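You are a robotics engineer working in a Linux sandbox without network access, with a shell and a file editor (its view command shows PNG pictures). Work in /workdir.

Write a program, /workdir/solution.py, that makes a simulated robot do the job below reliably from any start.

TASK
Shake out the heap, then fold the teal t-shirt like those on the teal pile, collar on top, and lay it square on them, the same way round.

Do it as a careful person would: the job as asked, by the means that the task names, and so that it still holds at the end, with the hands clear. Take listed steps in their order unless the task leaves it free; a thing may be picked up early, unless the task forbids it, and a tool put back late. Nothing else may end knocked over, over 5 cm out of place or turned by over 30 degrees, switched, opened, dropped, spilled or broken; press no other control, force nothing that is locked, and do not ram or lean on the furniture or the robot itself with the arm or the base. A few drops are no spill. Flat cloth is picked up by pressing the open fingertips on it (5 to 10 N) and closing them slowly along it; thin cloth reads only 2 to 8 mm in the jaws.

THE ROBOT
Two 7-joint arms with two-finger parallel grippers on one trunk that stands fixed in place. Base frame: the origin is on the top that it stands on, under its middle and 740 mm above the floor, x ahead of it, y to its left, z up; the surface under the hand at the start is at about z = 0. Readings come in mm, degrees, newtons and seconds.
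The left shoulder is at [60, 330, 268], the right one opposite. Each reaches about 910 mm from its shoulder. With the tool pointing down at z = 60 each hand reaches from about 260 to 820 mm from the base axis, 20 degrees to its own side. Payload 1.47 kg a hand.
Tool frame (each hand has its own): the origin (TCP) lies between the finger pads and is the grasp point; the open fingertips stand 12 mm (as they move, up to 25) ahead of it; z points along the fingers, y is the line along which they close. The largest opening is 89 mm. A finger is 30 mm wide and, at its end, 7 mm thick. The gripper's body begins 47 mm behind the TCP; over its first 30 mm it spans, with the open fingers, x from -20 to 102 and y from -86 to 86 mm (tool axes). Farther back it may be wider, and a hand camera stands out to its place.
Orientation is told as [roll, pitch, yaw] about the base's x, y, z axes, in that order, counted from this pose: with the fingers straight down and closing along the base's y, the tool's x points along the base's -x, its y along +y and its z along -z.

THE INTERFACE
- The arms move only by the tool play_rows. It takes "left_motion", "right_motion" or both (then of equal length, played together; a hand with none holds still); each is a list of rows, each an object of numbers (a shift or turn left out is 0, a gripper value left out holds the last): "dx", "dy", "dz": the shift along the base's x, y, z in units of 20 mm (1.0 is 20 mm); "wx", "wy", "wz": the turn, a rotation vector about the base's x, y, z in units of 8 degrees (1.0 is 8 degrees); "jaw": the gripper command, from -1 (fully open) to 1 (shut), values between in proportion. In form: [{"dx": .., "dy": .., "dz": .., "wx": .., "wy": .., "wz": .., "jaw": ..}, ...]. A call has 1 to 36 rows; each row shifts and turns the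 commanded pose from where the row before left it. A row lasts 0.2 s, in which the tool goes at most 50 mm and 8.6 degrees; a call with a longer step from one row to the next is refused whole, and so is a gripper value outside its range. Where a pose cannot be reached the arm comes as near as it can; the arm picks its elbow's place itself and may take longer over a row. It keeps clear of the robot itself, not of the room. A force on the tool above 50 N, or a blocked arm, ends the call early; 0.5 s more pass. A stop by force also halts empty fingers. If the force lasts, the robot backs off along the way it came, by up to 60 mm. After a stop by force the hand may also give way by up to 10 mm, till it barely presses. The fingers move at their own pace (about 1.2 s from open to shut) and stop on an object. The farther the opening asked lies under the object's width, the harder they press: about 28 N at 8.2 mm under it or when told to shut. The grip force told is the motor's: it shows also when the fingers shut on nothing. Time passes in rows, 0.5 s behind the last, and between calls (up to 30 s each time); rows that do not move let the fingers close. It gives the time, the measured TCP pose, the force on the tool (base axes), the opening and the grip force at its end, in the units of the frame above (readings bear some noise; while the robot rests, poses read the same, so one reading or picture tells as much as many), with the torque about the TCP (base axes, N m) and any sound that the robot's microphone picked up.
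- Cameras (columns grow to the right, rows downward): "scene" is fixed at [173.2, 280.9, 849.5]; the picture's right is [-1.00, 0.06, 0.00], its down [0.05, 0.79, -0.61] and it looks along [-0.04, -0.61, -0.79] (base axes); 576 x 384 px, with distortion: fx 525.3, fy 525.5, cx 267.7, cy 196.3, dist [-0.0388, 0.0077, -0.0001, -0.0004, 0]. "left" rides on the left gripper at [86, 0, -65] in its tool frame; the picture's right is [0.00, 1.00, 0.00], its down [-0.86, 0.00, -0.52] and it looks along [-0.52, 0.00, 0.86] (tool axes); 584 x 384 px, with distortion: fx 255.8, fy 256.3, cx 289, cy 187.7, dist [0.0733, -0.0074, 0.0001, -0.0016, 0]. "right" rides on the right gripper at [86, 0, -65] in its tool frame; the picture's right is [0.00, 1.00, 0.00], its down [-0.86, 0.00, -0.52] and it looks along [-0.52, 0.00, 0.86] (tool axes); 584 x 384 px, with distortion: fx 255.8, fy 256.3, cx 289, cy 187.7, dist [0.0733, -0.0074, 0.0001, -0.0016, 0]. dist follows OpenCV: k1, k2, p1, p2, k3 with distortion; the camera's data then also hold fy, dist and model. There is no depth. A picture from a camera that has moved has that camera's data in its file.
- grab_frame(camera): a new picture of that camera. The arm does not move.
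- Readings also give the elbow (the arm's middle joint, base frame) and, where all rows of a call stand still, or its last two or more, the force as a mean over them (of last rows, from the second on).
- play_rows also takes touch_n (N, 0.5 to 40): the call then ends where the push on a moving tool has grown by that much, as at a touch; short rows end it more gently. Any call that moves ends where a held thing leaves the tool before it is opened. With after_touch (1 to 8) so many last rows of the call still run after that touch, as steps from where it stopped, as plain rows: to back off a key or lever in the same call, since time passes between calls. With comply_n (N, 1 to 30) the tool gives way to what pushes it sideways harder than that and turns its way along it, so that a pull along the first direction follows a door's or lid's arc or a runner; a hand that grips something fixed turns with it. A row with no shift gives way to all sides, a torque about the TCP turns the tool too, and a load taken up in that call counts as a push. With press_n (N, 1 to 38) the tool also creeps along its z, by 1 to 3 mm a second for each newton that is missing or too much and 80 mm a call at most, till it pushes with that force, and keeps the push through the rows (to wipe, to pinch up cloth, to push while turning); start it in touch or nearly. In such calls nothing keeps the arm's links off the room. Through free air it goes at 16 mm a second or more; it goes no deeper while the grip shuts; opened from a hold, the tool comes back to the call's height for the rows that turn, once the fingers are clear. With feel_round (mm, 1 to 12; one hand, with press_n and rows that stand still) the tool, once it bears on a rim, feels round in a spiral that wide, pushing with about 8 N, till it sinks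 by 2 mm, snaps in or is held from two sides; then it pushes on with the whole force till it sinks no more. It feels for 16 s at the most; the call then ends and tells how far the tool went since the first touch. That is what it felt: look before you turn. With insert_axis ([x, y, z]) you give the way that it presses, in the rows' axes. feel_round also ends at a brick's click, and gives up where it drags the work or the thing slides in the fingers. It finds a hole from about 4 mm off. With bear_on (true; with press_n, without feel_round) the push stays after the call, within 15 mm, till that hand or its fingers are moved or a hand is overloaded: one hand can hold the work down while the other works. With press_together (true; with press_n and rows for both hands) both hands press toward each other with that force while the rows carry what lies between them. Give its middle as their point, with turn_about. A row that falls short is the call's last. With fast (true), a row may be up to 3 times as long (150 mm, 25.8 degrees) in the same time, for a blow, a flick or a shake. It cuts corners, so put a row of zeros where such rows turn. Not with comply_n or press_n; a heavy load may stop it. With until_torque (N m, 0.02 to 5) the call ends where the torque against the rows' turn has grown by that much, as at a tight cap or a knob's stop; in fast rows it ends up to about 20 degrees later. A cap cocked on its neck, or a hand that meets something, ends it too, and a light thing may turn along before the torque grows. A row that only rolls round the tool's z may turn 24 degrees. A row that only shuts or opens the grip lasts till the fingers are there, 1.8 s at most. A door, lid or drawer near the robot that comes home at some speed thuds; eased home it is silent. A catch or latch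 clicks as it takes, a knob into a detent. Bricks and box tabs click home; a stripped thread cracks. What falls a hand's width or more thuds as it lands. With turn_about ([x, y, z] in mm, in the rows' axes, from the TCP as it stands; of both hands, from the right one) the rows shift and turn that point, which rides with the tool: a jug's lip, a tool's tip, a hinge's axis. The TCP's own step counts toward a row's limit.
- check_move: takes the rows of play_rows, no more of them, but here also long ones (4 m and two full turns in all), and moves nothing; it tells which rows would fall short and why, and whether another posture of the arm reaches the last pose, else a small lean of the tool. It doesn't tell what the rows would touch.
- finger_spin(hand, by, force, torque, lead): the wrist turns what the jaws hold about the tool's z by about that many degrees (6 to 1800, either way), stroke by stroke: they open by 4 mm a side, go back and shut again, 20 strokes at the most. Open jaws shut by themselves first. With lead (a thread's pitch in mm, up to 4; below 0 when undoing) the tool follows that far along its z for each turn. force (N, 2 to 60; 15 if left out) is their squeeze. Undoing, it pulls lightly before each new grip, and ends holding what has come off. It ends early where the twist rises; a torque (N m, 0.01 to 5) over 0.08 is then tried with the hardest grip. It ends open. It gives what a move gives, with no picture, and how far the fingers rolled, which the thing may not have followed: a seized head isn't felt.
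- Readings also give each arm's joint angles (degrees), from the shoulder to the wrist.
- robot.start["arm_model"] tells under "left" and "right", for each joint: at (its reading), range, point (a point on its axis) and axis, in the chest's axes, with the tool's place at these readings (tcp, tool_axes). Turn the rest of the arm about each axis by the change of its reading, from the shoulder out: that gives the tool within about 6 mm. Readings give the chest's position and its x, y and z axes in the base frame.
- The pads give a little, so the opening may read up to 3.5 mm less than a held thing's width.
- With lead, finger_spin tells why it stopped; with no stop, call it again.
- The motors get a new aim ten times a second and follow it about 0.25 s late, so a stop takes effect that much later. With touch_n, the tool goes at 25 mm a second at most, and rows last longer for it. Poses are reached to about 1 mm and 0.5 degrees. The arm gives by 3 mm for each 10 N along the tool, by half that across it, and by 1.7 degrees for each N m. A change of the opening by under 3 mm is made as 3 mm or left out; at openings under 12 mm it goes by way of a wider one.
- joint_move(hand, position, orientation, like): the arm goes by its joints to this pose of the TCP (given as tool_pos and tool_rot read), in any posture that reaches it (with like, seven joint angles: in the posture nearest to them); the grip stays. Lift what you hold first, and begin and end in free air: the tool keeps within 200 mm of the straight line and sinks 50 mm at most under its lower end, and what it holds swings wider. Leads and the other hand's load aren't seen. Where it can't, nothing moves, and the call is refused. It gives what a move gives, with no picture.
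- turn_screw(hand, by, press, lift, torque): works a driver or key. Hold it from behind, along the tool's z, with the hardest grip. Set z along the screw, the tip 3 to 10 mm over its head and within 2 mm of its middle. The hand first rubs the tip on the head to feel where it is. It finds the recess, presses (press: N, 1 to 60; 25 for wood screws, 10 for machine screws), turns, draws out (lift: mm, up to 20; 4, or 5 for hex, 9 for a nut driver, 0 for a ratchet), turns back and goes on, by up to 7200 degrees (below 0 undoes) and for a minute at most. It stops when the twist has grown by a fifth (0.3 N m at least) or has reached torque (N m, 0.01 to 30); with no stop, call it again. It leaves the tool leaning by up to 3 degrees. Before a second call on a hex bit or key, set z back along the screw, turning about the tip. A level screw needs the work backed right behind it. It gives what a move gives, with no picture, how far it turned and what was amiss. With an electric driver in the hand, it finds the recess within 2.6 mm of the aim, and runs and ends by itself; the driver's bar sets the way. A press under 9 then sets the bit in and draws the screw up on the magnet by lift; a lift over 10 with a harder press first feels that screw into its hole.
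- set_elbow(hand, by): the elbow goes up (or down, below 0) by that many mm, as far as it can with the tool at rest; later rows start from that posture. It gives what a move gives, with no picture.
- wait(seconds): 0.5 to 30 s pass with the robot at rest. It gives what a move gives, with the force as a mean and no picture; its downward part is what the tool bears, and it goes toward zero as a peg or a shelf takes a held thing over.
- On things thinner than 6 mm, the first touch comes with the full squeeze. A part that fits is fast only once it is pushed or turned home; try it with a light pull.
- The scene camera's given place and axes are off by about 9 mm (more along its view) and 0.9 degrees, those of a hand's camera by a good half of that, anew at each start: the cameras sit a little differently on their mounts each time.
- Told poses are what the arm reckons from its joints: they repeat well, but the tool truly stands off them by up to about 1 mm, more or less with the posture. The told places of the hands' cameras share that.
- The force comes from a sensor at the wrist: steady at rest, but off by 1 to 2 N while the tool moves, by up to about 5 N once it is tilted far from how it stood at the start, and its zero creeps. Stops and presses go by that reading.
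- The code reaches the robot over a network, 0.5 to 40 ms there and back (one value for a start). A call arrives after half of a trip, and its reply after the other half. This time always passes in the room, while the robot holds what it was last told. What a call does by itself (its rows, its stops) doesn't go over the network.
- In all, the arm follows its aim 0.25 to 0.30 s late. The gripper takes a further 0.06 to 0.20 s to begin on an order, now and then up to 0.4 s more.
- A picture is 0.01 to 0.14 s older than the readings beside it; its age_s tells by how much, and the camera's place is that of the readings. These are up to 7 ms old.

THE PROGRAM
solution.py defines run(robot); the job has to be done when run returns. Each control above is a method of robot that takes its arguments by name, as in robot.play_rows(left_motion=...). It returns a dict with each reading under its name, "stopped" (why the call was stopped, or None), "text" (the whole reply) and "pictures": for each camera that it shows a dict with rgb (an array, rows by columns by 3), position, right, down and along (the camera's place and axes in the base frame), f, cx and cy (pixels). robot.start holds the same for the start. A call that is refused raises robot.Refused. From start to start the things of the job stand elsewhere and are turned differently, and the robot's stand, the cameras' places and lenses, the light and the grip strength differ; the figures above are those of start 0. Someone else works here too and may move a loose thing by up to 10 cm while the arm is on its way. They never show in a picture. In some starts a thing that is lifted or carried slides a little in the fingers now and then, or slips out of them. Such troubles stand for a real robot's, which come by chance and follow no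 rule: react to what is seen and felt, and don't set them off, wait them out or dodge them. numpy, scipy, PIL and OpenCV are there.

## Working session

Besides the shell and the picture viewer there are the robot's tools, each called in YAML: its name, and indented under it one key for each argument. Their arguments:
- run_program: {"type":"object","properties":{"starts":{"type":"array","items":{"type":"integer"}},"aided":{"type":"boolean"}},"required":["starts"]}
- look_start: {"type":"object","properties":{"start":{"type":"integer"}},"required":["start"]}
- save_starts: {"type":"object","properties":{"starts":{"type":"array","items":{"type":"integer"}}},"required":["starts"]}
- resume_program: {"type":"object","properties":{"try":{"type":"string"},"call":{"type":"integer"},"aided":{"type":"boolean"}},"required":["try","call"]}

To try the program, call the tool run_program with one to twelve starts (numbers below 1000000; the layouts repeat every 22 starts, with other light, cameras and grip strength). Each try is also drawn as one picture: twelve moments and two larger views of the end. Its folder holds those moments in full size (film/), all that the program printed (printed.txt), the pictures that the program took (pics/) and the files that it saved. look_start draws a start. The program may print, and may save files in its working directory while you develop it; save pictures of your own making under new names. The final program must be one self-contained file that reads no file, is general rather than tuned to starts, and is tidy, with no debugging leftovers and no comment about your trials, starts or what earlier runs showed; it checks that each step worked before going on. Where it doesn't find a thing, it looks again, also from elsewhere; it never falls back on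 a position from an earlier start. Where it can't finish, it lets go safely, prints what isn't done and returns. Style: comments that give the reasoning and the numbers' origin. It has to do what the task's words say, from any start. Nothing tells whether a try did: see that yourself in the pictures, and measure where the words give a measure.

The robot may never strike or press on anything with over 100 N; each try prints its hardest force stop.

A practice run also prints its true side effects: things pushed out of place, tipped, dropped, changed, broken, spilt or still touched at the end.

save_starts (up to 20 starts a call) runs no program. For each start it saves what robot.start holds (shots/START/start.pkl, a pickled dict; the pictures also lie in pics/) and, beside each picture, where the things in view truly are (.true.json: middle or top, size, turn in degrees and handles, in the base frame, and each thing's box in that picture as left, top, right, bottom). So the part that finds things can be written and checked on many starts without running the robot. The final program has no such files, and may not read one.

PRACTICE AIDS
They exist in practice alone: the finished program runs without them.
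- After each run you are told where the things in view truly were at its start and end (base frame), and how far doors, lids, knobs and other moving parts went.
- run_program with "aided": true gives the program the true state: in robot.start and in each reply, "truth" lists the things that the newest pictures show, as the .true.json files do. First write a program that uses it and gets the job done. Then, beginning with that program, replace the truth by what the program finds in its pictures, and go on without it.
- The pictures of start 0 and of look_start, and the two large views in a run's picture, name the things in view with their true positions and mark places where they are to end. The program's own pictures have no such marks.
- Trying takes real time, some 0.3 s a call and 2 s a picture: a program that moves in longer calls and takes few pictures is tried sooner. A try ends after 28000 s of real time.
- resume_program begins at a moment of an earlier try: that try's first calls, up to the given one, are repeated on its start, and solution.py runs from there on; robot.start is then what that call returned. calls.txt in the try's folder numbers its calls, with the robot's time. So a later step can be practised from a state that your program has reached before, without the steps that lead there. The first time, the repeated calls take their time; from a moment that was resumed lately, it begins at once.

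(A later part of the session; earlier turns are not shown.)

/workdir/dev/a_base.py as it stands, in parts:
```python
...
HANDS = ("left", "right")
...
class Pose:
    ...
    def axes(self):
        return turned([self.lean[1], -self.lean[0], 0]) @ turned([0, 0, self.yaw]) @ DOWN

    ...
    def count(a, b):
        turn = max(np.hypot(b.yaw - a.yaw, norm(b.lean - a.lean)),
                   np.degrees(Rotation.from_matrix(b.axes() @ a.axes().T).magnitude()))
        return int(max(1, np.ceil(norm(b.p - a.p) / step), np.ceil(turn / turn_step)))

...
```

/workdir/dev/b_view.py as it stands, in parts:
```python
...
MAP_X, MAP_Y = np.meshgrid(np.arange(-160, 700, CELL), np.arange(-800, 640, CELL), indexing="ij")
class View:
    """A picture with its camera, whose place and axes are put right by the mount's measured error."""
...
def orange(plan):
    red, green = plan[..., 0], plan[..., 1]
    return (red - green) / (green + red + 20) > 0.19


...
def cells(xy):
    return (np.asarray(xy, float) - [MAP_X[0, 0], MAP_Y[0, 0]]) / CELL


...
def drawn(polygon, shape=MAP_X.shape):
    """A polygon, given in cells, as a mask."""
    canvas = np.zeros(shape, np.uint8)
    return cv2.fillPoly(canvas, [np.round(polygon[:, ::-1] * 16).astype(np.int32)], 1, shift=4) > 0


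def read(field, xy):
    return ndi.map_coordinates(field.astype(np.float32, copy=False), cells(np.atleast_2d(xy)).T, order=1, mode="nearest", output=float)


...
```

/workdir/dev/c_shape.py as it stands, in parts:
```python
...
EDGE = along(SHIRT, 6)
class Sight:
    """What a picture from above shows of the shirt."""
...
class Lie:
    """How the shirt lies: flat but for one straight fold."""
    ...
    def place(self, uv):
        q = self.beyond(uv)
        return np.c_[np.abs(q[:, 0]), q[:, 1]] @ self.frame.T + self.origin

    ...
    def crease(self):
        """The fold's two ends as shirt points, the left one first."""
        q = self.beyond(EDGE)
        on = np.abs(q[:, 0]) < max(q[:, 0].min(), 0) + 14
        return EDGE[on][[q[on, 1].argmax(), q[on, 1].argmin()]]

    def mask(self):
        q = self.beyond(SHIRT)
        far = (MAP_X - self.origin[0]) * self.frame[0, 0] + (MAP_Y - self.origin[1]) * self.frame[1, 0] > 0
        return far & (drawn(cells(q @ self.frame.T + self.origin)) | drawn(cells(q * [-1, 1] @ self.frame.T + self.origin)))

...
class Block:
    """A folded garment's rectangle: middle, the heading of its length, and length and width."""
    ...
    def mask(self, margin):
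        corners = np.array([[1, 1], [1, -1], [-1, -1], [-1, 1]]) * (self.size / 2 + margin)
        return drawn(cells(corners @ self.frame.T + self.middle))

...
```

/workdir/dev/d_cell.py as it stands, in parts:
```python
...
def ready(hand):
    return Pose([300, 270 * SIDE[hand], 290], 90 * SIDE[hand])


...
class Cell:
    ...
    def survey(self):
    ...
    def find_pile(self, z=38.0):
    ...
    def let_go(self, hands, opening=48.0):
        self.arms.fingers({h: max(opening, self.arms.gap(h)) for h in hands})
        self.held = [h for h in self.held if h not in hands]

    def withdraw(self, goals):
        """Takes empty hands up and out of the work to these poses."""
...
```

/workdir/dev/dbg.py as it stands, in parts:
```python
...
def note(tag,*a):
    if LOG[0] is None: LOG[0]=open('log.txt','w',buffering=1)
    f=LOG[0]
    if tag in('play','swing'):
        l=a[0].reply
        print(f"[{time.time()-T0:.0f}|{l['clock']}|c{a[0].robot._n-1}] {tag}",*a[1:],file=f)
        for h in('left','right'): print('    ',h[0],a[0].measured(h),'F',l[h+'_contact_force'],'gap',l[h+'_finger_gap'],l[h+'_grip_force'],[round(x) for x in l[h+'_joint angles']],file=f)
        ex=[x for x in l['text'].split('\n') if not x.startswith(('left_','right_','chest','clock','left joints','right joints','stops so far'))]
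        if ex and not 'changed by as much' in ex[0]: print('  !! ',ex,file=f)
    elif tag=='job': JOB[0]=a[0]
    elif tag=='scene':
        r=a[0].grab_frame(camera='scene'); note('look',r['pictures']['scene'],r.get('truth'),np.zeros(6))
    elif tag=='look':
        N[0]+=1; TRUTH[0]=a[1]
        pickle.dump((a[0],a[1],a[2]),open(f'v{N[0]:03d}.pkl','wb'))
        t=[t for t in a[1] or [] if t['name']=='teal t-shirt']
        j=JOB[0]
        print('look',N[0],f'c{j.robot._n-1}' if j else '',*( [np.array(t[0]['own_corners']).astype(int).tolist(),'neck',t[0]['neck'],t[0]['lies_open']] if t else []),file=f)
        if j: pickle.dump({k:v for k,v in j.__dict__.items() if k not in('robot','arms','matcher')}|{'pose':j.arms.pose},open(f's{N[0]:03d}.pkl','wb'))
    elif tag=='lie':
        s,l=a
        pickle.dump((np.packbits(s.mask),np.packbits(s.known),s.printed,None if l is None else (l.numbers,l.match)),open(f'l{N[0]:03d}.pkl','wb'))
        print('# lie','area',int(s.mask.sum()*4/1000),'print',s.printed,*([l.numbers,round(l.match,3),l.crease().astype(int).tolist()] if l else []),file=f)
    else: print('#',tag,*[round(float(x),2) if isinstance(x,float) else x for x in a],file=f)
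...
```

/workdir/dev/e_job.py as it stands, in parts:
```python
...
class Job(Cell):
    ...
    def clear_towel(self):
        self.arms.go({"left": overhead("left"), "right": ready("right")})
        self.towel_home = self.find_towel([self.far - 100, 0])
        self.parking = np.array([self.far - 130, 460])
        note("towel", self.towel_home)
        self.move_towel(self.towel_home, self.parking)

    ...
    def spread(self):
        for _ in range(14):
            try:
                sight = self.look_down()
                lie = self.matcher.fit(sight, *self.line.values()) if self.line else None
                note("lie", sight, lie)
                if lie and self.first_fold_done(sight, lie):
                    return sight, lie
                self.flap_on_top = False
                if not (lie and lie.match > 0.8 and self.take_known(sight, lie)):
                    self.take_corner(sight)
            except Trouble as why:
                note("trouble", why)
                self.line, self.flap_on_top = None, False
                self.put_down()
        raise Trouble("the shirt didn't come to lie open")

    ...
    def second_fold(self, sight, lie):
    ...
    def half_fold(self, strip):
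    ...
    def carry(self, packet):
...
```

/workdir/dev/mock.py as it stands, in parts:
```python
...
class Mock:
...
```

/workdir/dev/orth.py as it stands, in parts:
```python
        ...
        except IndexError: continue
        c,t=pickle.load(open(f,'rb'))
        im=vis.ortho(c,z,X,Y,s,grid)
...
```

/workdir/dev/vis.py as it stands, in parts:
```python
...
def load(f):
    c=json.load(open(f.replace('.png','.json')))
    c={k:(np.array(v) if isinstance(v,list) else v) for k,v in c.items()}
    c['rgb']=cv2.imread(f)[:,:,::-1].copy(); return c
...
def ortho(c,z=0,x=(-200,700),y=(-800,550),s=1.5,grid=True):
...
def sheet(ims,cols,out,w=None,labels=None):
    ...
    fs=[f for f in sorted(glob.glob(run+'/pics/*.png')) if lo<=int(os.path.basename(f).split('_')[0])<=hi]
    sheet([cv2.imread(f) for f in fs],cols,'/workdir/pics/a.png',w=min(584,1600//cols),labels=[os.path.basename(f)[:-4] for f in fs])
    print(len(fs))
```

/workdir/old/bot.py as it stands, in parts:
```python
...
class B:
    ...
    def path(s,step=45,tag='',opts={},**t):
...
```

```bash
cd /workdir; sed -i 's/(green + red + 20) > 0.19/(green + red + 20) > 0.15/' dev/b_view.py; mkdir -p /tmp/m; cat > dev/t_mock.py <<'E'
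import sys,os,time,traceback
os.chdir('/tmp/m'); sys.path.insert(0,'/workdir/dev')
import dbg,mock
from e_job import *
r='/workdir/runs/'
pics=[r+f'012_start0/v{k:03d}.pkl' for k in (3,5,1,2,7,8,6,9,11)]+[r+f'010_start0/v{k:03d}.pkl' for k in (1,2,3,6)]+[r+'010_start9/v006.pkl',r+'010_start0/v008.pkl',r+'010_start0/v006.pkl']
R=mock.Mock(0,pics); job=Job(R); note('job',job)
job.survey(); job.find_pile(); job.clear_towel()
try: job.spread()
except Trouble as e: print('T',e)
print('spread done',R.r['clock'])
lie=Lie(180,107,120,0,0)
s=Sight(lie.mask(),MAP_X<600,0)
print(lie.crease())
job.let_go(HANDS); job.withdraw({h:ready(h) for h in HANDS})
for f in (lambda:job.second_fold(s,lie),lambda:job.half_fold(Block(drawn(cells(np.array([[120,-234],[334,-234],[334,234],[120,234.]]))),-90)),
          lambda:job.carry(Block(drawn(cells(np.array([[120,-234],[334,-234],[334,0],[120,0.]]))),-90)),job.return_towel):
    try: f()
    except Trouble as e: print('T',e)
    except Exception: traceback.print_exc()
print(R.r['clock'])
E
time python dev/t_mock.py; grep '^#' /tmp/m/log.txt | cut -c1-200 | head -70
```

```text
T the shirt didn't come to lie open
spread done 396.4
[[ 95.8  19.2]
 [110.7 468. ]]
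470.2
# survey [-0.   0.1 -0.2  1.2 -3.1 -4.8] [-0.4  0.8 -0.4  1.2 -1.4 -3.4] 487.67 1902
# pile <[  91. -526.] 4.2 [228. 197.] 0.98 5> [  39.2 -512. ]
# towel [402.5  36.9]
# lie area 30 print 0.0
# pinch {'left': <[148.  -4.  31.] 142 [-0.  0.]>}
# lie area 51 print 0.0
# corners [([242.0, -98.0], 0.96), ([312.0, -60.0], 0.53), ([336.0, -30.0], 0.5), ([222.0, 0.0], 0.24), ([368.0, 32.0], 0.61), ([366.0, 74.0], 0.42), ([214.0, 118.0], 0.21), ([378.0, 160.0], 0.62)]
# pinch {'right': <[253. -81.  31.] -123 [-0. -0.]>}
# can: hands too near
# can: hands too near
# can: hands too near
# lay 409.44 460 151.22 143.55
# lie area 112 print 0.0 [271.7 145.   40.7  20.   -0. ] 0.945 [[-221, 88], [201, 76]]
# first fold? [[-221.53078181507658, 88.04002089131693], [201.3409280318537, 76.17405419415965]] 0.0 False
# spot [107. 446.] [401.5 -76.8] [-18.2   3.7] 0.62
# spot [-107.  446.] [416.2 133.2] [ 2.7 -0.3] 1.0
# spot [145. 446.] [ 401.4 -115.1] [-19.5   3.3] 0.79
# spot [-145.  446.] [414.1 171.3] [ 1.7 -0.2] 1.0
# spot [145. 446.] [ 401.4 -115.1] [-19.5   3.3] 0.79
# pinch {'left': <[ 401. -115.   31.] 2 [0. 0.]>}
# hold side [array([145., 446.])]
# lay 283.27 451.34 102.0 85.67
# lie area 90 print 1408.0 [147.1 151.1  -9.   33.4  -8.3] 0.873 [[258, 109], [2, 468]]
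# first fold? [[258.2414130802413, 109.61556733663305], [2.70930571645863, 468.0]] 1408.0 False
# spot [-107.   50.] [334.5  50.8] [  4.8 -14.8] 0.91
# spot [107.  50.] [163.3 227.7] [-5.2 21.4] 0.9
# spot [-107.   50.] [334.5  50.8] [  4.8 -14.8] 0.91
# spot [107.  50.] [163.3 227.7] [-5.2 21.4] 0.9
# pinch {'left': <[227. 213.  34.] 34 [-10.  -7.]>}
# lie area 139 print 3380.0
# corners [([192.0, -242.0], 0.56), ([262.0, -234.0], 0.23), ([294.0, -220.0], 0.22), ([104.0, -130.0], 0.73), ([80.0, -20.0], 0.69), ([110.0, 96.0], 0.2), ([142.0, 158.0], 0.5), ([190.0, 170.0], 0.61
# pinch {'right': <[ 199. -223.   34.] -110 [ -4. -11.]>}
# lay 557.46 350 225.0 107.33
# lie area 112 print 0.0 [269.1  91.2  90.8  28.    0. ] 0.946 [[-262, 112], [261, 117]]
# first fold? [[-262.9129527593584, 112.3611213585703], [261.58199012232217, 117.73929936024858]] 0.0 False
# spot [-107.  446.] [416.2 132.2] [1.6 0.6] 1.0
# spot [107. 446.] [401.6 -78. ] [-9.8  4.4] 0.67
# spot [-145.  446.] [415.  169.7] [-0.1  0.2] 0.97
# spot [145. 446.] [ 399.9 -116.7] [-11.    3.7] 0.85
# spot [145. 446.] [ 399.9 -116.7] [-11.    3.7] 0.85
# spot [-150.  446.] [415.  174.7] [-0.3  0.2] 1.0
# spot [150. 446.] [ 399.6 -121.7] [-11.2   3.7] 0.87
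# pinch {'left': <[415. 175.  31.] 89 [0. 0.]>, 'right': <[ 400. -122.   31.] -91 [-0. -0.]>}
# hold hem [array([-150.,  446.]), array([150., 446.])]
# can: hands too near
# can: hands too near
# can: hands too near
# lay 321.97 450 140.44 122.77
# lie area 112 print 0.0 [271.5 161.8  23.5  20.6  -0. ] 0.95 [[-190, 69], [175, 60]]
# first fold? [[-190.49415360686518, 69.7991955408769], [175.47707119167754, 60.97336640212628]] 0.0 False
# spot [107. 446.] [401.5 -76.9] [-17.4   3.9] 0.62
# spot [-107.  446.] [416.3 133.1] [ 2.7 -0.1] 1.0
# spot [145. 446.] [ 401.2 -115.3] [-18.7   3.4] 0.79
# spot [-145.  446.] [414.2 171.1] [ 1.5 -0.1] 1.0
# spot [145. 446.] [ 401.2 -115.3] [-18.7   3.4] 0.79
# pinch {'left': <[ 401. -115.   31.] 1 [0. 0.]>}
# hold side [array([145., 446.])]
# lay 282.12 425.48 102.0 59.8
# lie area 112 print 0.0 [281.6 183.4   7.   45.2  -8.8] 0.938 [[-216, 84], [95, 19]]
# first fold? [[-216.35801044704135, 84.99988333291026], [95.81707224762957, 19.19984218699957]] 0.0 False
# spot [107. 446.] [401.3 -76.1] [-22.9   2.2] 0.62
# spot [-107.  446.] [415.9 133.8] [ 2.3 -1.7] 1.0
# spot [145. 446.] [ 402.  -114.3] [-24.1   2. ] 0.74
# spot [-145.  446.] [413.5 172.1] [ 1.7 -1.3] 1.0
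# spot [150. 446.] [ 402.  -119.3] [-24.4   2. ] 0.76
# spot [-150.  446.] [413.1 177.1] [ 1.6 -1.3] 1.0
# pinch {'left': <[413. 177.  31.] 93 [-0.  0.]>, 'right': <[ 402. -119.   31.] -87 [ 0. -0.]>}
# hold hem [array([150., 446.]), array([-150.,  446.])]
# can: hands too near
# can: hands too near
real	0m12.736s
user	0m14.921s
sys	0m0.465s
```

```bash
cd /workdir; sed -i 's/for _ in range(14):/for _ in range(9):/' dev/e_job.py; python - <<'E'
s=open('/workdir/dev/orth.py').read()
s=s.replace("c,t=pickle.load(open(f,'rb'))","c,t,*m=pickle.load(open(f,'rb'))\n        if m:\n            from b_view import View\n            V=View(c,m[0]); c=dict(c,position=V.at,right=V.axes[0],down=V.axes[1],along=V.axes[2])")
open('/workdir/dev/orth.py','w').write(s)
E
```

```text
(no output)
```

run_program:
  starts: [0,2,3,5,7,9,10,12,14,16]
  aided: true

```text
start 0: the program ran to its end; ended at 322 s after 160 calls; force stops 0; side effects: none; picture: runs/013_start0/film.png
truly, at the start (base frame, mm): teal t-shirt middle [170.0, -102.0, 35.0], its own corners (two of the hem, then the upper outer ends) [[195.0, -163.0, 1.0], [147.0, -112.0, 1.0], [180.0, 5.0, 1.0], [209.0, -78.0, 1.0]], the middle of its top edge [191.0, -87.0, 77.0], 17% lying open; towel middle [387.0, 22.0, 27.0], its own corners [[327.0, 22.0, 1.0], [389.0, -48.0, 19.0], [324.0, 0.0, 50.0], [393.0, 145.0, 1.0]], 22% lying open; winder leaflet middle [585.0, -193.0, 133.0], turned -90.0 degrees; box leaflet middle [585.0, 257.0, 133.0], turned -90.0 degrees; folded teal t-shirt middle [84.0, -526.0, 31.0], turned -84.0 degrees; folded teal t-shirt middle [96.0, -517.0, 10.0], turned -86.0 degrees
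truly, at the end (base frame, mm): teal t-shirt middle [222.0, 9.0, 18.0], its own corners (two of the hem, then the upper outer ends) [[218.0, -278.0, 8.0], [323.0, -33.0, 13.0], [216.0, 270.0, 11.0], [292.0, -95.0, 1.0]], the middle of its top edge [219.0, 78.0, 47.0], 25% lying open; winder leaflet middle [585.0, -193.0, 133.0], turned -90.0 degrees; towel middle [386.0, 39.0, 17.0], its own corners [[309.0, 133.0, 1.0], [359.0, -33.0, 14.0], [353.0, 15.0, 7.0], [422.0, 144.0, 1.0]], 27% lying open; folded teal t-shirt middle [84.0, -526.0, 31.0], turned -84.0 degrees; folded teal t-shirt middle [96.0, -517.0, 10.0], turned -86.0 degrees
Not done: the shirt didn't come to lie open

start 2: the program ran to its end; ended at 307 s after 155 calls; force stops 0; side effects: none; picture: runs/013_start2/film.png
truly, at the start (base frame, mm): teal t-shirt middle [120.0, -152.0, 35.0], its own corners (two of the hem, then the upper outer ends) [[145.0, -213.0, 1.0], [97.0, -162.0, 1.0], [130.0, -45.0, 1.0], [159.0, -128.0, 1.0]], the middle of its top edge [141.0, -137.0, 77.0], 17% lying open; towel middle [337.0, -28.0, 27.0], its own corners [[277.0, -28.0, 1.0], [339.0, -98.0, 19.0], [274.0, -50.0, 50.0], [343.0, 95.0, 1.0]], 22% lying open; winder leaflet middle [535.0, -243.0, 133.0], turned -90.0 degrees; box leaflet middle [535.0, 207.0, 133.0], turned -90.0 degrees; folded teal t-shirt middle [90.0, -528.0, 31.0], turned -88.0 degrees; folded teal t-shirt middle [99.0, -522.0, 10.0], turned -90.0 degrees
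truly, at the end (base frame, mm): teal t-shirt middle [173.0, -30.0, 20.0], its own corners (two of the hem, then the upper outer ends) [[184.0, 139.0, 2.0], [190.0, 27.0, 4.0], [119.0, -184.0, 1.0], [193.0, -62.0, 6.0]], the middle of its top edge [146.0, -135.0, 1.0], 26% lying open; winder leaflet middle [535.0, -243.0, 133.0], turned -90.0 degrees; towel middle [333.0, -8.0, 17.0], its own corners [[259.0, 44.0, 3.0], [256.0, 4.0, 1.0], [300.0, -51.0, 20.0], [369.0, 100.0, 1.0]], 24% lying open; folded teal t-shirt middle [90.0, -528.0, 31.0], turned -88.0 degrees; folded teal t-shirt middle [99.0, -522.0, 10.0], turned -90.0 degrees
Not done: the shirt didn't come to lie open

start 3: the program ran to its end; ended at 324 s after 157 calls; force stops 0; side effects: none; picture: runs/013_start3/film.png
truly, at the start (base frame, mm): teal t-shirt middle [210.0, -227.0, 36.0], its own corners (two of the hem, then the upper outer ends) [[137.0, -223.0, 3.0], [222.0, -206.0, 20.0], [226.0, -328.0, 1.0], [156.0, -150.0, 1.0]], the middle of its top edge [303.0, -275.0, 3.0], 17% lying open; towel middle [437.0, -129.0, 27.0], its own corners [[377.0, -128.0, 1.0], [439.0, -198.0, 19.0], [374.0, -150.0, 50.0], [443.0, -5.0, 1.0]], 22% lying open; folded teal t-shirt middle [172.0, -565.0, 31.0], turned -66.0 degrees; folded teal t-shirt middle [180.0, -557.0, 10.0], turned -68.0 degrees; box leaflet middle [635.0, 107.0, 133.0], turned -90.0 degrees; winder leaflet middle [635.0, -343.0, 133.0], turned -90.0 degrees
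truly, at the end (base frame, mm): teal t-shirt middle [168.0, 54.0, 13.0], its own corners (two of the hem, then the upper outer ends) [[288.0, 281.0, 19.0], [166.0, 204.0, 15.0], [157.0, -211.0, 16.0], [156.0, 221.0, 17.0]], the middle of its top edge [207.0, -41.0, 2.0], 34% lying open; towel middle [440.0, -121.0, 17.0], its own corners [[379.0, -30.0, 11.0], [403.0, -174.0, 15.0], [398.0, -168.0, 28.0], [467.0, -11.0, 1.0]], 25% lying open; winder leaflet middle [635.0, -343.0, 133.0], turned -90.0 degrees; folded teal t-shirt middle [172.0, -565.0, 31.0], turned -66.0 degrees; folded teal t-shirt middle [180.0, -557.0, 10.0], turned -68.0 degrees
Not done: the shirt didn't come to lie open

start 5: the program ran to its end; ended at 312 s after 155 calls; force stops 0; side effects: none; picture: runs/013_start5/film.png
truly, at the start (base frame, mm): teal t-shirt middle [192.0, -15.0, 35.0], its own corners (two of the hem, then the upper outer ends) [[167.0, 45.0, 1.0], [215.0, -6.0, 1.0], [182.0, -123.0, 1.0], [153.0, -39.0, 1.0]], the middle of its top edge [171.0, -31.0, 77.0], 17% lying open; towel middle [437.0, 72.0, 27.0], its own corners [[377.0, 72.0, 1.0], [439.0, 2.0, 19.0], [374.0, 50.0, 50.0], [443.0, 195.0, 1.0]], 22% lying open; winder leaflet middle [635.0, -143.0, 133.0], turned -90.0 degrees; folded teal t-shirt middle [280.0, -420.0, 31.0], turned -66.0 degrees; folded teal t-shirt middle [288.0, -411.0, 10.0], turned -68.0 degrees; box leaflet middle [635.0, 307.0, 133.0], turned -90.0 degrees
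truly, at the end (base frame, mm): teal t-shirt middle [255.0, 27.0, 6.0], its own corners (two of the hem, then the upper outer ends) [[351.0, -17.0, 13.0], [165.0, -265.0, 13.0], [470.0, -82.0, 1.0], [179.0, 230.0, 9.0]], the middle of its top edge [368.0, 175.0, 2.0], 62% lying open; folded teal t-shirt middle [280.0, -420.0, 31.0], turned -66.0 degrees; folded teal t-shirt middle [288.0, -411.0, 10.0], turned -68.0 degrees; winder leaflet middle [635.0, -143.0, 133.0], turned -90.0 degrees
Not done: the shirt didn't come to lie open

start 7: the program ran to its end; ended at 323 s after 159 calls; force stops 0; side effects: none; picture: runs/013_start7/film.png
truly, at the start (base frame, mm): teal t-shirt middle [192.0, -16.0, 35.0], its own corners (two of the hem, then the upper outer ends) [[168.0, 45.0, 1.0], [215.0, -6.0, 1.0], [182.0, -123.0, 1.0], [153.0, -40.0, 1.0]], the middle of its top edge [171.0, -31.0, 77.0], 17% lying open; box leaflet middle [635.0, 307.0, 133.0], turned -90.0 degrees; towel middle [437.0, 71.0, 27.0], its own corners [[377.0, 72.0, 1.0], [439.0, 2.0, 19.0], [374.0, 50.0, 50.0], [443.0, 195.0, 1.0]], 22% lying open; folded teal t-shirt middle [284.0, -364.0, 31.0], turned -85.0 degrees; winder leaflet middle [635.0, -143.0, 133.0], turned -90.0 degrees; folded teal t-shirt middle [296.0, -355.0, 10.0], turned -88.0 degrees
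truly, at the end (base frame, mm): teal t-shirt middle [236.0, 38.0, 6.0], its own corners (two of the hem, then the upper outer ends) [[374.0, -195.0, 2.0], [205.0, -206.0, 14.0], [262.0, 158.0, 11.0], [370.0, 110.0, 1.0]], the middle of its top edge [185.0, 238.0, 2.0], 66% lying open; folded teal t-shirt middle [284.0, -364.0, 31.0], turned -85.0 degrees; folded teal t-shirt middle [296.0, -355.0, 10.0], turned -88.0 degrees; winder leaflet middle [635.0, -143.0, 133.0], turned -90.0 degrees
Not done: the shirt didn't come to lie open

start 9: the program ran to its end; ended at 262 s after 119 calls; force stops 0; side effects: none; picture: runs/013_start9/film.png
truly, at the start (base frame, mm): teal t-shirt middle [210.0, -127.0, 36.0], its own corners (two of the hem, then the upper outer ends) [[137.0, -123.0, 3.0], [222.0, -106.0, 20.0], [226.0, -228.0, 1.0], [156.0, -50.0, 1.0]], the middle of its top edge [303.0, -175.0, 3.0], 17% lying open; towel middle [437.0, -28.0, 27.0], its own corners [[377.0, -28.0, 1.0], [439.0, -98.0, 19.0], [374.0, -50.0, 50.0], [443.0, 95.0, 1.0]], 22% lying open; folded teal t-shirt middle [266.0, -506.0, 31.0], turned -98.0 degrees; box leaflet middle [635.0, 207.0, 133.0], turned -90.0 degrees; winder leaflet middle [635.0, -243.0, 133.0], turned -90.0 degrees; folded teal t-shirt middle [275.0, -510.0, 10.0], turned -100.0 degrees
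truly, at the end (base frame, mm): teal t-shirt middle [253.0, -421.0, 43.0], its own corners (two of the hem, then the upper outer ends) [[275.0, -621.0, 47.0], [242.0, -442.0, 90.0], [296.0, -358.0, 19.0], [301.0, -391.0, 12.0]], the middle of its top edge [293.0, -284.0, 2.0], 29% lying open; folded teal t-shirt middle [266.0, -506.0, 31.0], turned -98.0 degrees; folded teal t-shirt middle [275.0, -510.0, 10.0], turned -100.0 degrees; winder leaflet middle [635.0, -243.0, 133.0], turned -90.0 degrees; towel middle [443.0, -14.0, 17.0], its own corners [[402.0, 89.0, 1.0], [418.0, -97.0, 18.0], [402.0, -46.0, 24.0], [472.0, 96.0, 1.0]], 25% lying open

start 10: the program ran to its end; ended at 309 s after 154 calls; force stops 0; side effects: none; picture: runs/013_start10/film.png
truly, at the start (base frame, mm): teal t-shirt middle [120.0, -152.0, 35.0], its own corners (two of the hem, then the upper outer ends) [[145.0, -213.0, 1.0], [97.0, -162.0, 1.0], [130.0, -45.0, 1.0], [159.0, -128.0, 1.0]], the middle of its top edge [141.0, -137.0, 77.0], 17% lying open; winder leaflet middle [535.0, -243.0, 133.0], turned -90.0 degrees; towel middle [337.0, -28.0, 27.0], its own corners [[277.0, -28.0, 1.0], [339.0, -98.0, 19.0], [274.0, -50.0, 50.0], [343.0, 95.0, 1.0]], 22% lying open; folded teal t-shirt middle [109.0, -548.0, 31.0], turned -116.0 degrees; folded teal t-shirt middle [119.0, -544.0, 10.0], turned -119.0 degrees; box leaflet middle [535.0, 207.0, 133.0], turned -90.0 degrees
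truly, at the end (base frame, mm): teal t-shirt middle [179.0, -6.0, 11.0], its own corners (two of the hem, then the upper outer ends) [[325.0, 183.0, 8.0], [346.0, -149.0, 2.0], [146.0, -143.0, 25.0], [150.0, 244.0, 10.0]], the middle of its top edge [193.0, -38.0, 5.0], 49% lying open; winder leaflet middle [535.0, -243.0, 133.0], turned -90.0 degrees; towel middle [345.0, -17.0, 19.0], its own corners [[273.0, 63.0, 6.0], [352.0, -89.0, 7.0], [313.0, -64.0, 34.0], [375.0, 98.0, 1.0]], 24% lying open; folded teal t-shirt middle [109.0, -548.0, 31.0], turned -116.0 degrees; folded teal t-shirt middle [119.0, -544.0, 10.0], turned -119.0 degrees
Not done: the shirt didn't come to lie open

start 12: the program ran to its end; ended at 336 s after 166 calls; force stops 0; side effects: none; picture: runs/013_start12/film.png
truly, at the start (base frame, mm): teal t-shirt middle [210.0, -227.0, 36.0], its own corners (two of the hem, then the upper outer ends) [[137.0, -223.0, 3.0], [222.0, -206.0, 20.0], [226.0, -328.0, 1.0], [156.0, -150.0, 1.0]], the middle of its top edge [303.0, -275.0, 3.0], 17% lying open; towel middle [437.0, -128.0, 27.0], its own corners [[377.0, -128.0, 1.0], [439.0, -198.0, 19.0], [374.0, -150.0, 50.0], [443.0, -5.0, 1.0]], 22% lying open; folded teal t-shirt middle [214.0, -569.0, 31.0], turned -81.0 degrees; folded teal t-shirt middle [225.0, -558.0, 10.0], turned -84.0 degrees; box leaflet middle [635.0, 107.0, 133.0], turned -90.0 degrees; winder leaflet middle [635.0, -343.0, 133.0], turned -90.0 degrees
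truly, at the end (base frame, mm): teal t-shirt middle [267.0, -38.0, 8.0], its own corners (two of the hem, then the upper outer ends) [[231.0, 261.0, 9.0], [405.0, 138.0, 11.0], [386.0, -239.0, 9.0], [401.0, -35.0, 1.0]], the middle of its top edge [219.0, -243.0, 16.0], 50% lying open; towel middle [446.0, -108.0, 19.0], its own corners [[364.0, -39.0, 20.0], [420.0, -42.0, 1.0], [416.0, -132.0, 10.0], [507.0, -13.0, 1.0]], 21% lying open; winder leaflet middle [635.0, -343.0, 133.0], turned -90.0 degrees; folded teal t-shirt middle [214.0, -569.0, 31.0], turned -81.0 degrees; folded teal t-shirt middle [225.0, -558.0, 10.0], turned -84.0 degrees
Not done: the shirt didn't come to lie open

start 14: the program ran to its end; ended at 218 s after 105 calls; force stops 0; side effects: none; picture: runs/013_start14/film.png
truly, at the start (base frame, mm): teal t-shirt middle [210.0, -127.0, 36.0], its own corners (two of the hem, then the upper outer ends) [[137.0, -123.0, 3.0], [222.0, -106.0, 20.0], [226.0, -228.0, 1.0], [156.0, -50.0, 1.0]], the middle of its top edge [303.0, -175.0, 3.0], 17% lying open; folded teal t-shirt middle [243.0, -501.0, 31.0], turned -97.0 degrees; towel middle [437.0, -28.0, 27.0], its own corners [[377.0, -28.0, 1.0], [439.0, -98.0, 19.0], [374.0, -50.0, 50.0], [443.0, 95.0, 1.0]], 22% lying open; folded teal t-shirt middle [252.0, -504.0, 10.0], turned -100.0 degrees; winder leaflet middle [635.0, -243.0, 133.0], turned -90.0 degrees
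truly, at the end (base frame, mm): teal t-shirt middle [211.0, 26.0, 8.0], its own corners (two of the hem, then the upper outer ends) [[294.0, -214.0, 11.0], [222.0, -211.0, 13.0], [251.0, 155.0, 12.0], [214.0, 121.0, 27.0]], the middle of its top edge [211.0, 242.0, 4.0], 47% lying open; folded teal t-shirt middle [243.0, -501.0, 31.0], turned -97.0 degrees; folded teal t-shirt middle [252.0, -504.0, 10.0], turned -100.0 degrees; winder leaflet middle [635.0, -243.0, 133.0], turned -90.0 degrees; towel middle [441.0, -15.0, 17.0], its own corners [[358.0, 14.0, 9.0], [421.0, -102.0, 7.0], [403.0, -38.0, 27.0], [474.0, 101.0, 1.0]], 24% lying open
Not done: the arms can't make the fold

start 16: the program ran to its end; ended at 313 s after 169 calls; force stops 0; side effects: none; picture: runs/013_start16/film.png
truly, at the start (base frame, mm): teal t-shirt middle [102.0, -141.0, 36.0], its own corners (two of the hem, then the upper outer ends) [[177.0, -145.0, 2.0], [90.0, -162.0, 20.0], [86.0, -40.0, 1.0], [156.0, -218.0, 1.0]], the middle of its top edge [9.0, -93.0, 3.0], 17% lying open; towel middle [337.0, -28.0, 27.0], its own corners [[277.0, -28.0, 1.0], [339.0, -98.0, 19.0], [274.0, -50.0, 50.0], [343.0, 95.0, 1.0]], 22% lying open; winder leaflet middle [535.0, -243.0, 133.0], turned -90.0 degrees; box leaflet middle [535.0, 207.0, 133.0], turned -90.0 degrees; folded teal t-shirt middle [131.0, -534.0, 31.0], turned -85.0 degrees; folded teal t-shirt middle [144.0, -526.0, 10.0], turned -87.0 degrees
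truly, at the end (base frame, mm): teal t-shirt middle [243.0, -7.0, 8.0], its own corners (two of the hem, then the upper outer ends) [[175.0, -181.0, 11.0], [156.0, 147.0, 6.0], [296.0, 218.0, 14.0], [372.0, -196.0, 17.0]], the middle of its top edge [398.0, 5.0, 2.0], 63% lying open; winder leaflet middle [535.0, -243.0, 133.0], turned -90.0 degrees; towel middle [337.0, -5.0, 24.0], its own corners [[251.0, 59.0, 7.0], [312.0, 32.0, 5.0], [302.0, -44.0, 18.0], [371.0, 102.0, 11.0]], 23% lying open; folded teal t-shirt middle [131.0, -534.0, 31.0], turned -85.0 degrees; folded teal t-shirt middle [144.0, -526.0, 10.0], turned -87.0 degrees
Not done: the shirt didn't come to lie open
```

```bash
cd /workdir; cat > dev/story.py <<'E'
"""story.py run starts  -> one row of overhead views per start, with the fitted lie drawn"""
import sys,glob,pickle,cv2,numpy as np,re,os
sys.path.insert(0,'/workdir/dev')
import vis
from c_shape import *
args=sys.argv[1:]
def opt(k,d):
    if k in args:
        i=args.index(k); v=args[i+1]; del args[i:i+2]; return v
    return d
s=float(opt('-s',2)); cols=int(opt('-c',5)); first=int(opt('-f',11)); last=int(opt('-l',999)); X=(-20,560); Y=(-350,370)
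ims=[];lab=[]
for st in args[1].split(','):
    d=f'/workdir/runs/{args[0]}_start{st}'
    log=open(d+'/log.txt').read()
    for f in sorted(glob.glob(d+'/l0*.pkl')):
        n=int(f[-7:-4])
        if not first<=n<=last: continue
        c,t,m=pickle.load(open(f'{d}/v{n:03d}.pkl','rb')); V=View(c,m); c=dict(c,position=V.at,right=V.axes[0],down=V.axes[1],along=V.axes[2])
        im=vis.ortho(c,5,X,Y,s,False); im=np.clip(255*(im/max(60,np.percentile(im,85)*1.1))**.7,0,255).astype(np.uint8)
        P=lambda p:(int((Y[1]-p[1])/s),int((X[1]-p[0])/s))
        _,_,pr,l=pickle.load(open(f,'rb'))
        if l:
            lie=Lie(*l[0])
            for p in lie.place(EDGE)[::2]: cv2.circle(im,P(p),0,(255,255,255) if l[1]>.8 else (0,0,0),-1)
        for q in t or []:
            if q['name']=='teal t-shirt':
                for k,p in enumerate(q['own_corners']+[q['neck']]): cv2.circle(im,P(p),4,[(0,0,255),(0,0,255),(255,0,255),(255,0,255),(0,255,255)][k],1)
        seg=re.split(r'\nlook %d '%n,log)[1].split('\nlook ')[0]
        for mm in re.finditer(r'# pinch (.*)',seg):
            for h,v in re.findall(r"'(left|right)': <\[([^\]]*)\]",mm.group(1)):
                cv2.drawMarker(im,P([float(x) for x in v.split()]),(0,255,0) if h=='left' else (255,128,0),cv2.MARKER_TILTED_CROSS,10,2)
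        act=' '.join(re.findall(r'# hold (\w+)',seg)+['T']*seg.count('# trouble'))
        ims.append(im); lab.append(f'{st}:{n} '+(f'{l[1]:.2f} ' if l else '')+act)
    while len(ims)%cols: ims.append(np.zeros_like(ims[0])); lab.append('')
vis.sheet(ims,cols,'/workdir/pics/a.png',labels=lab)
E
python dev/story.py 013 0,2,3
```

```text
(no output)
```

View /workdir/pics/a.png

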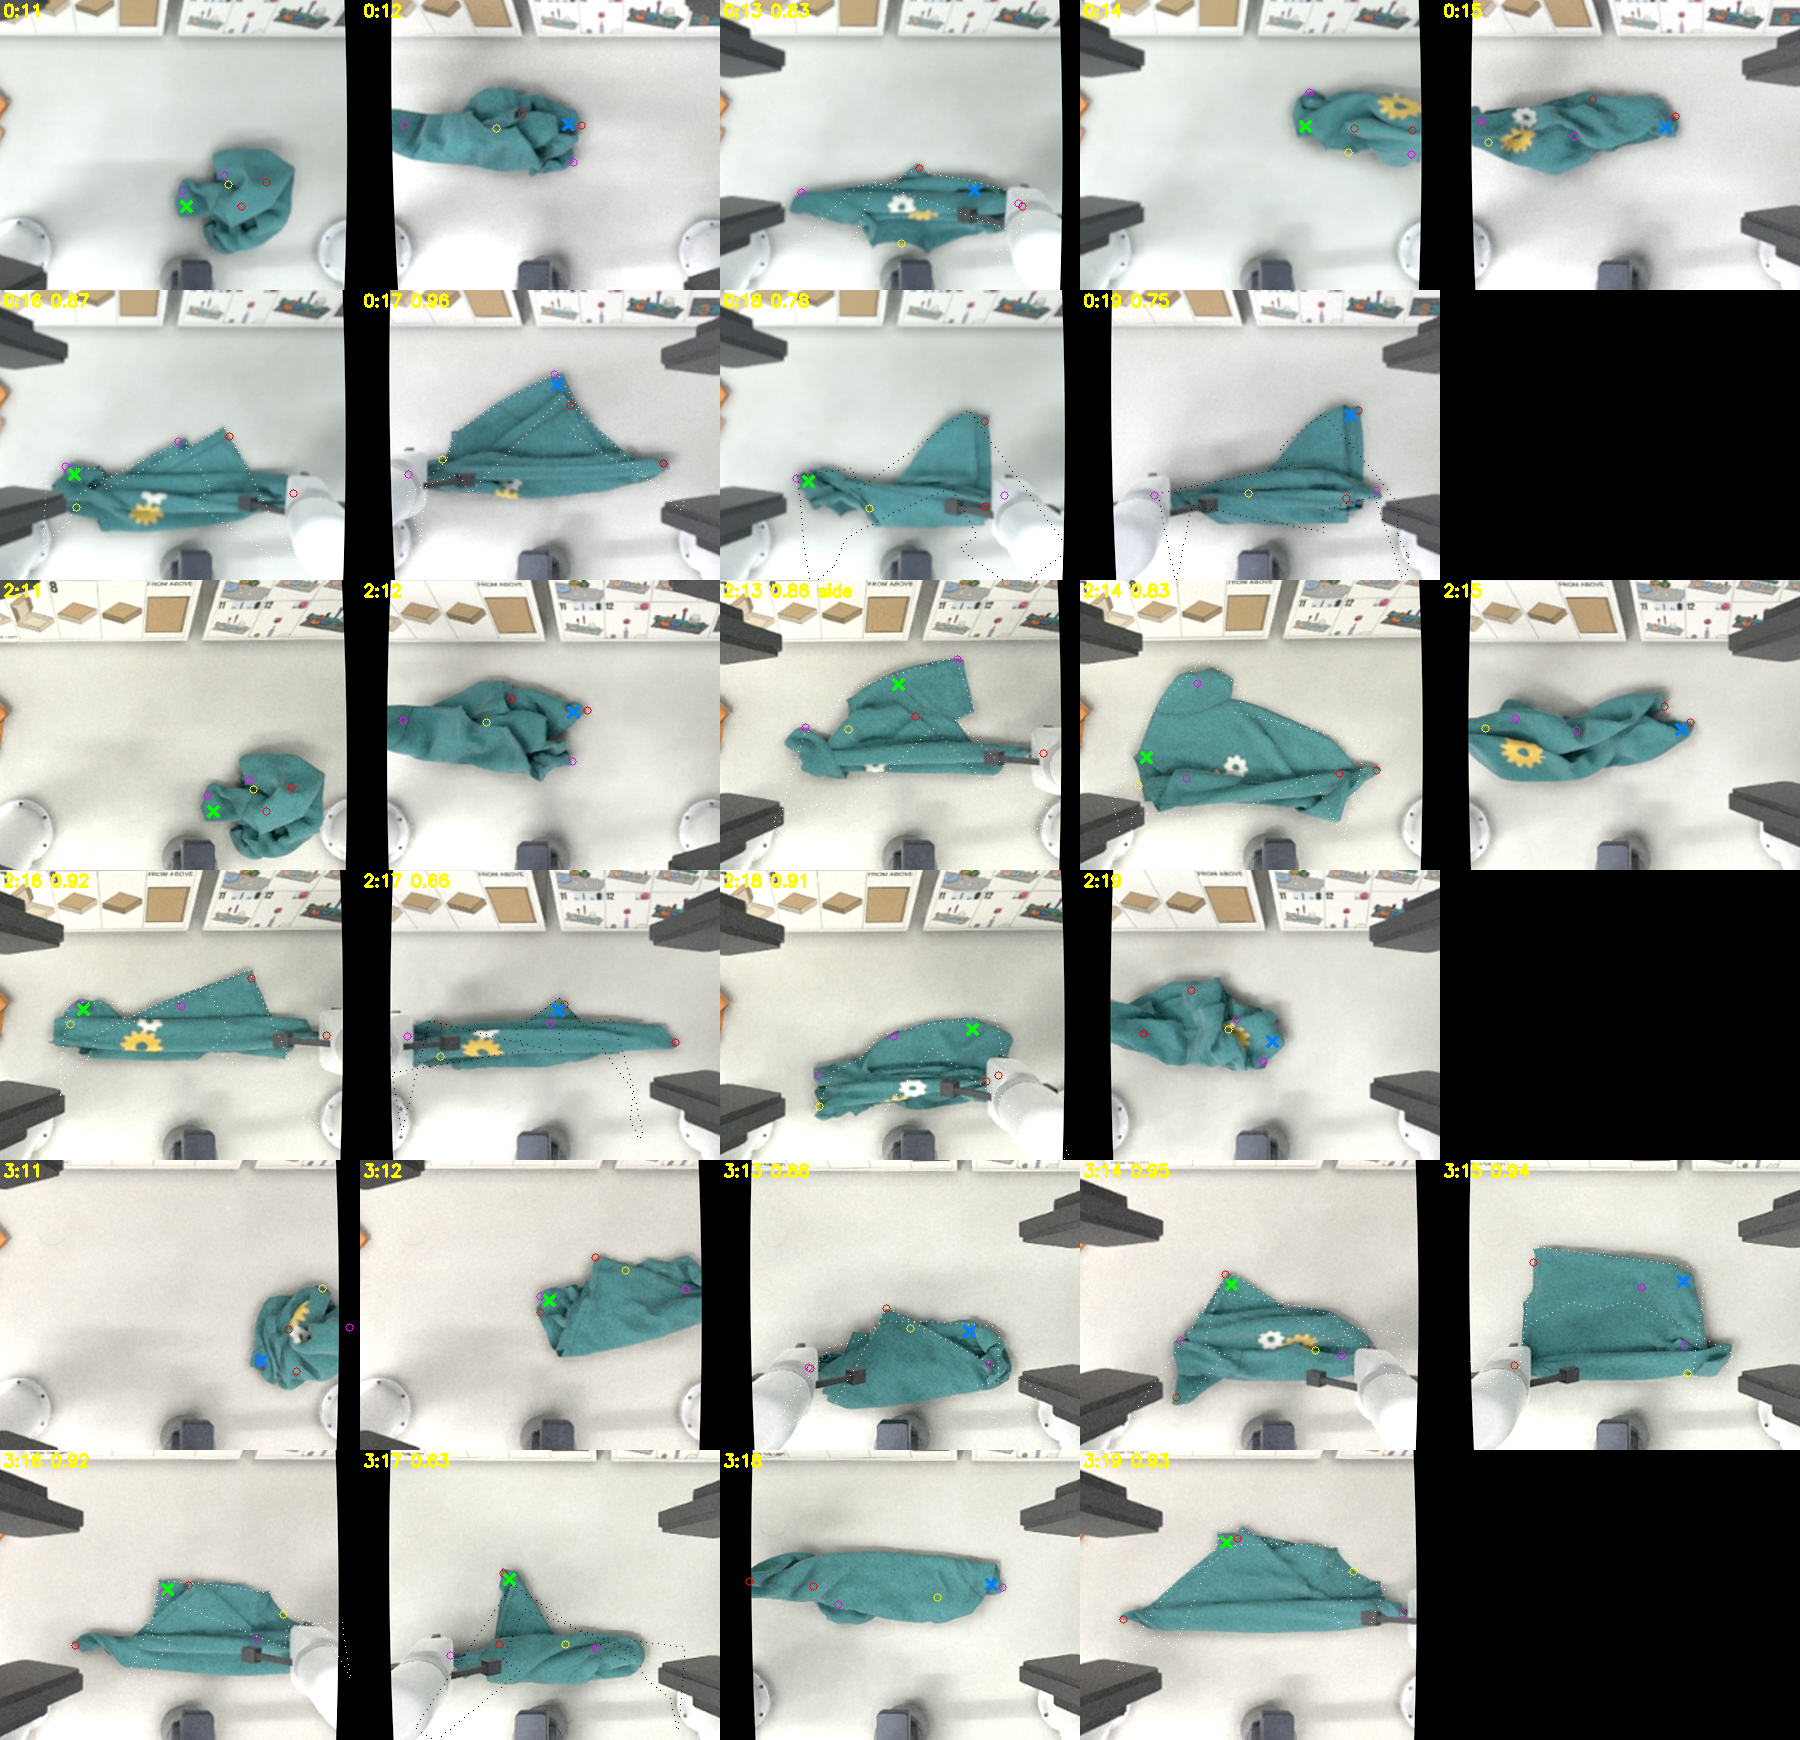

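```bash
cd /workdir; python dev/story.py 013 5,7,9,14; cp pics/a.png pics/b.png; python dev/story.py 013 10,12,16
```

```text
(no output)
```

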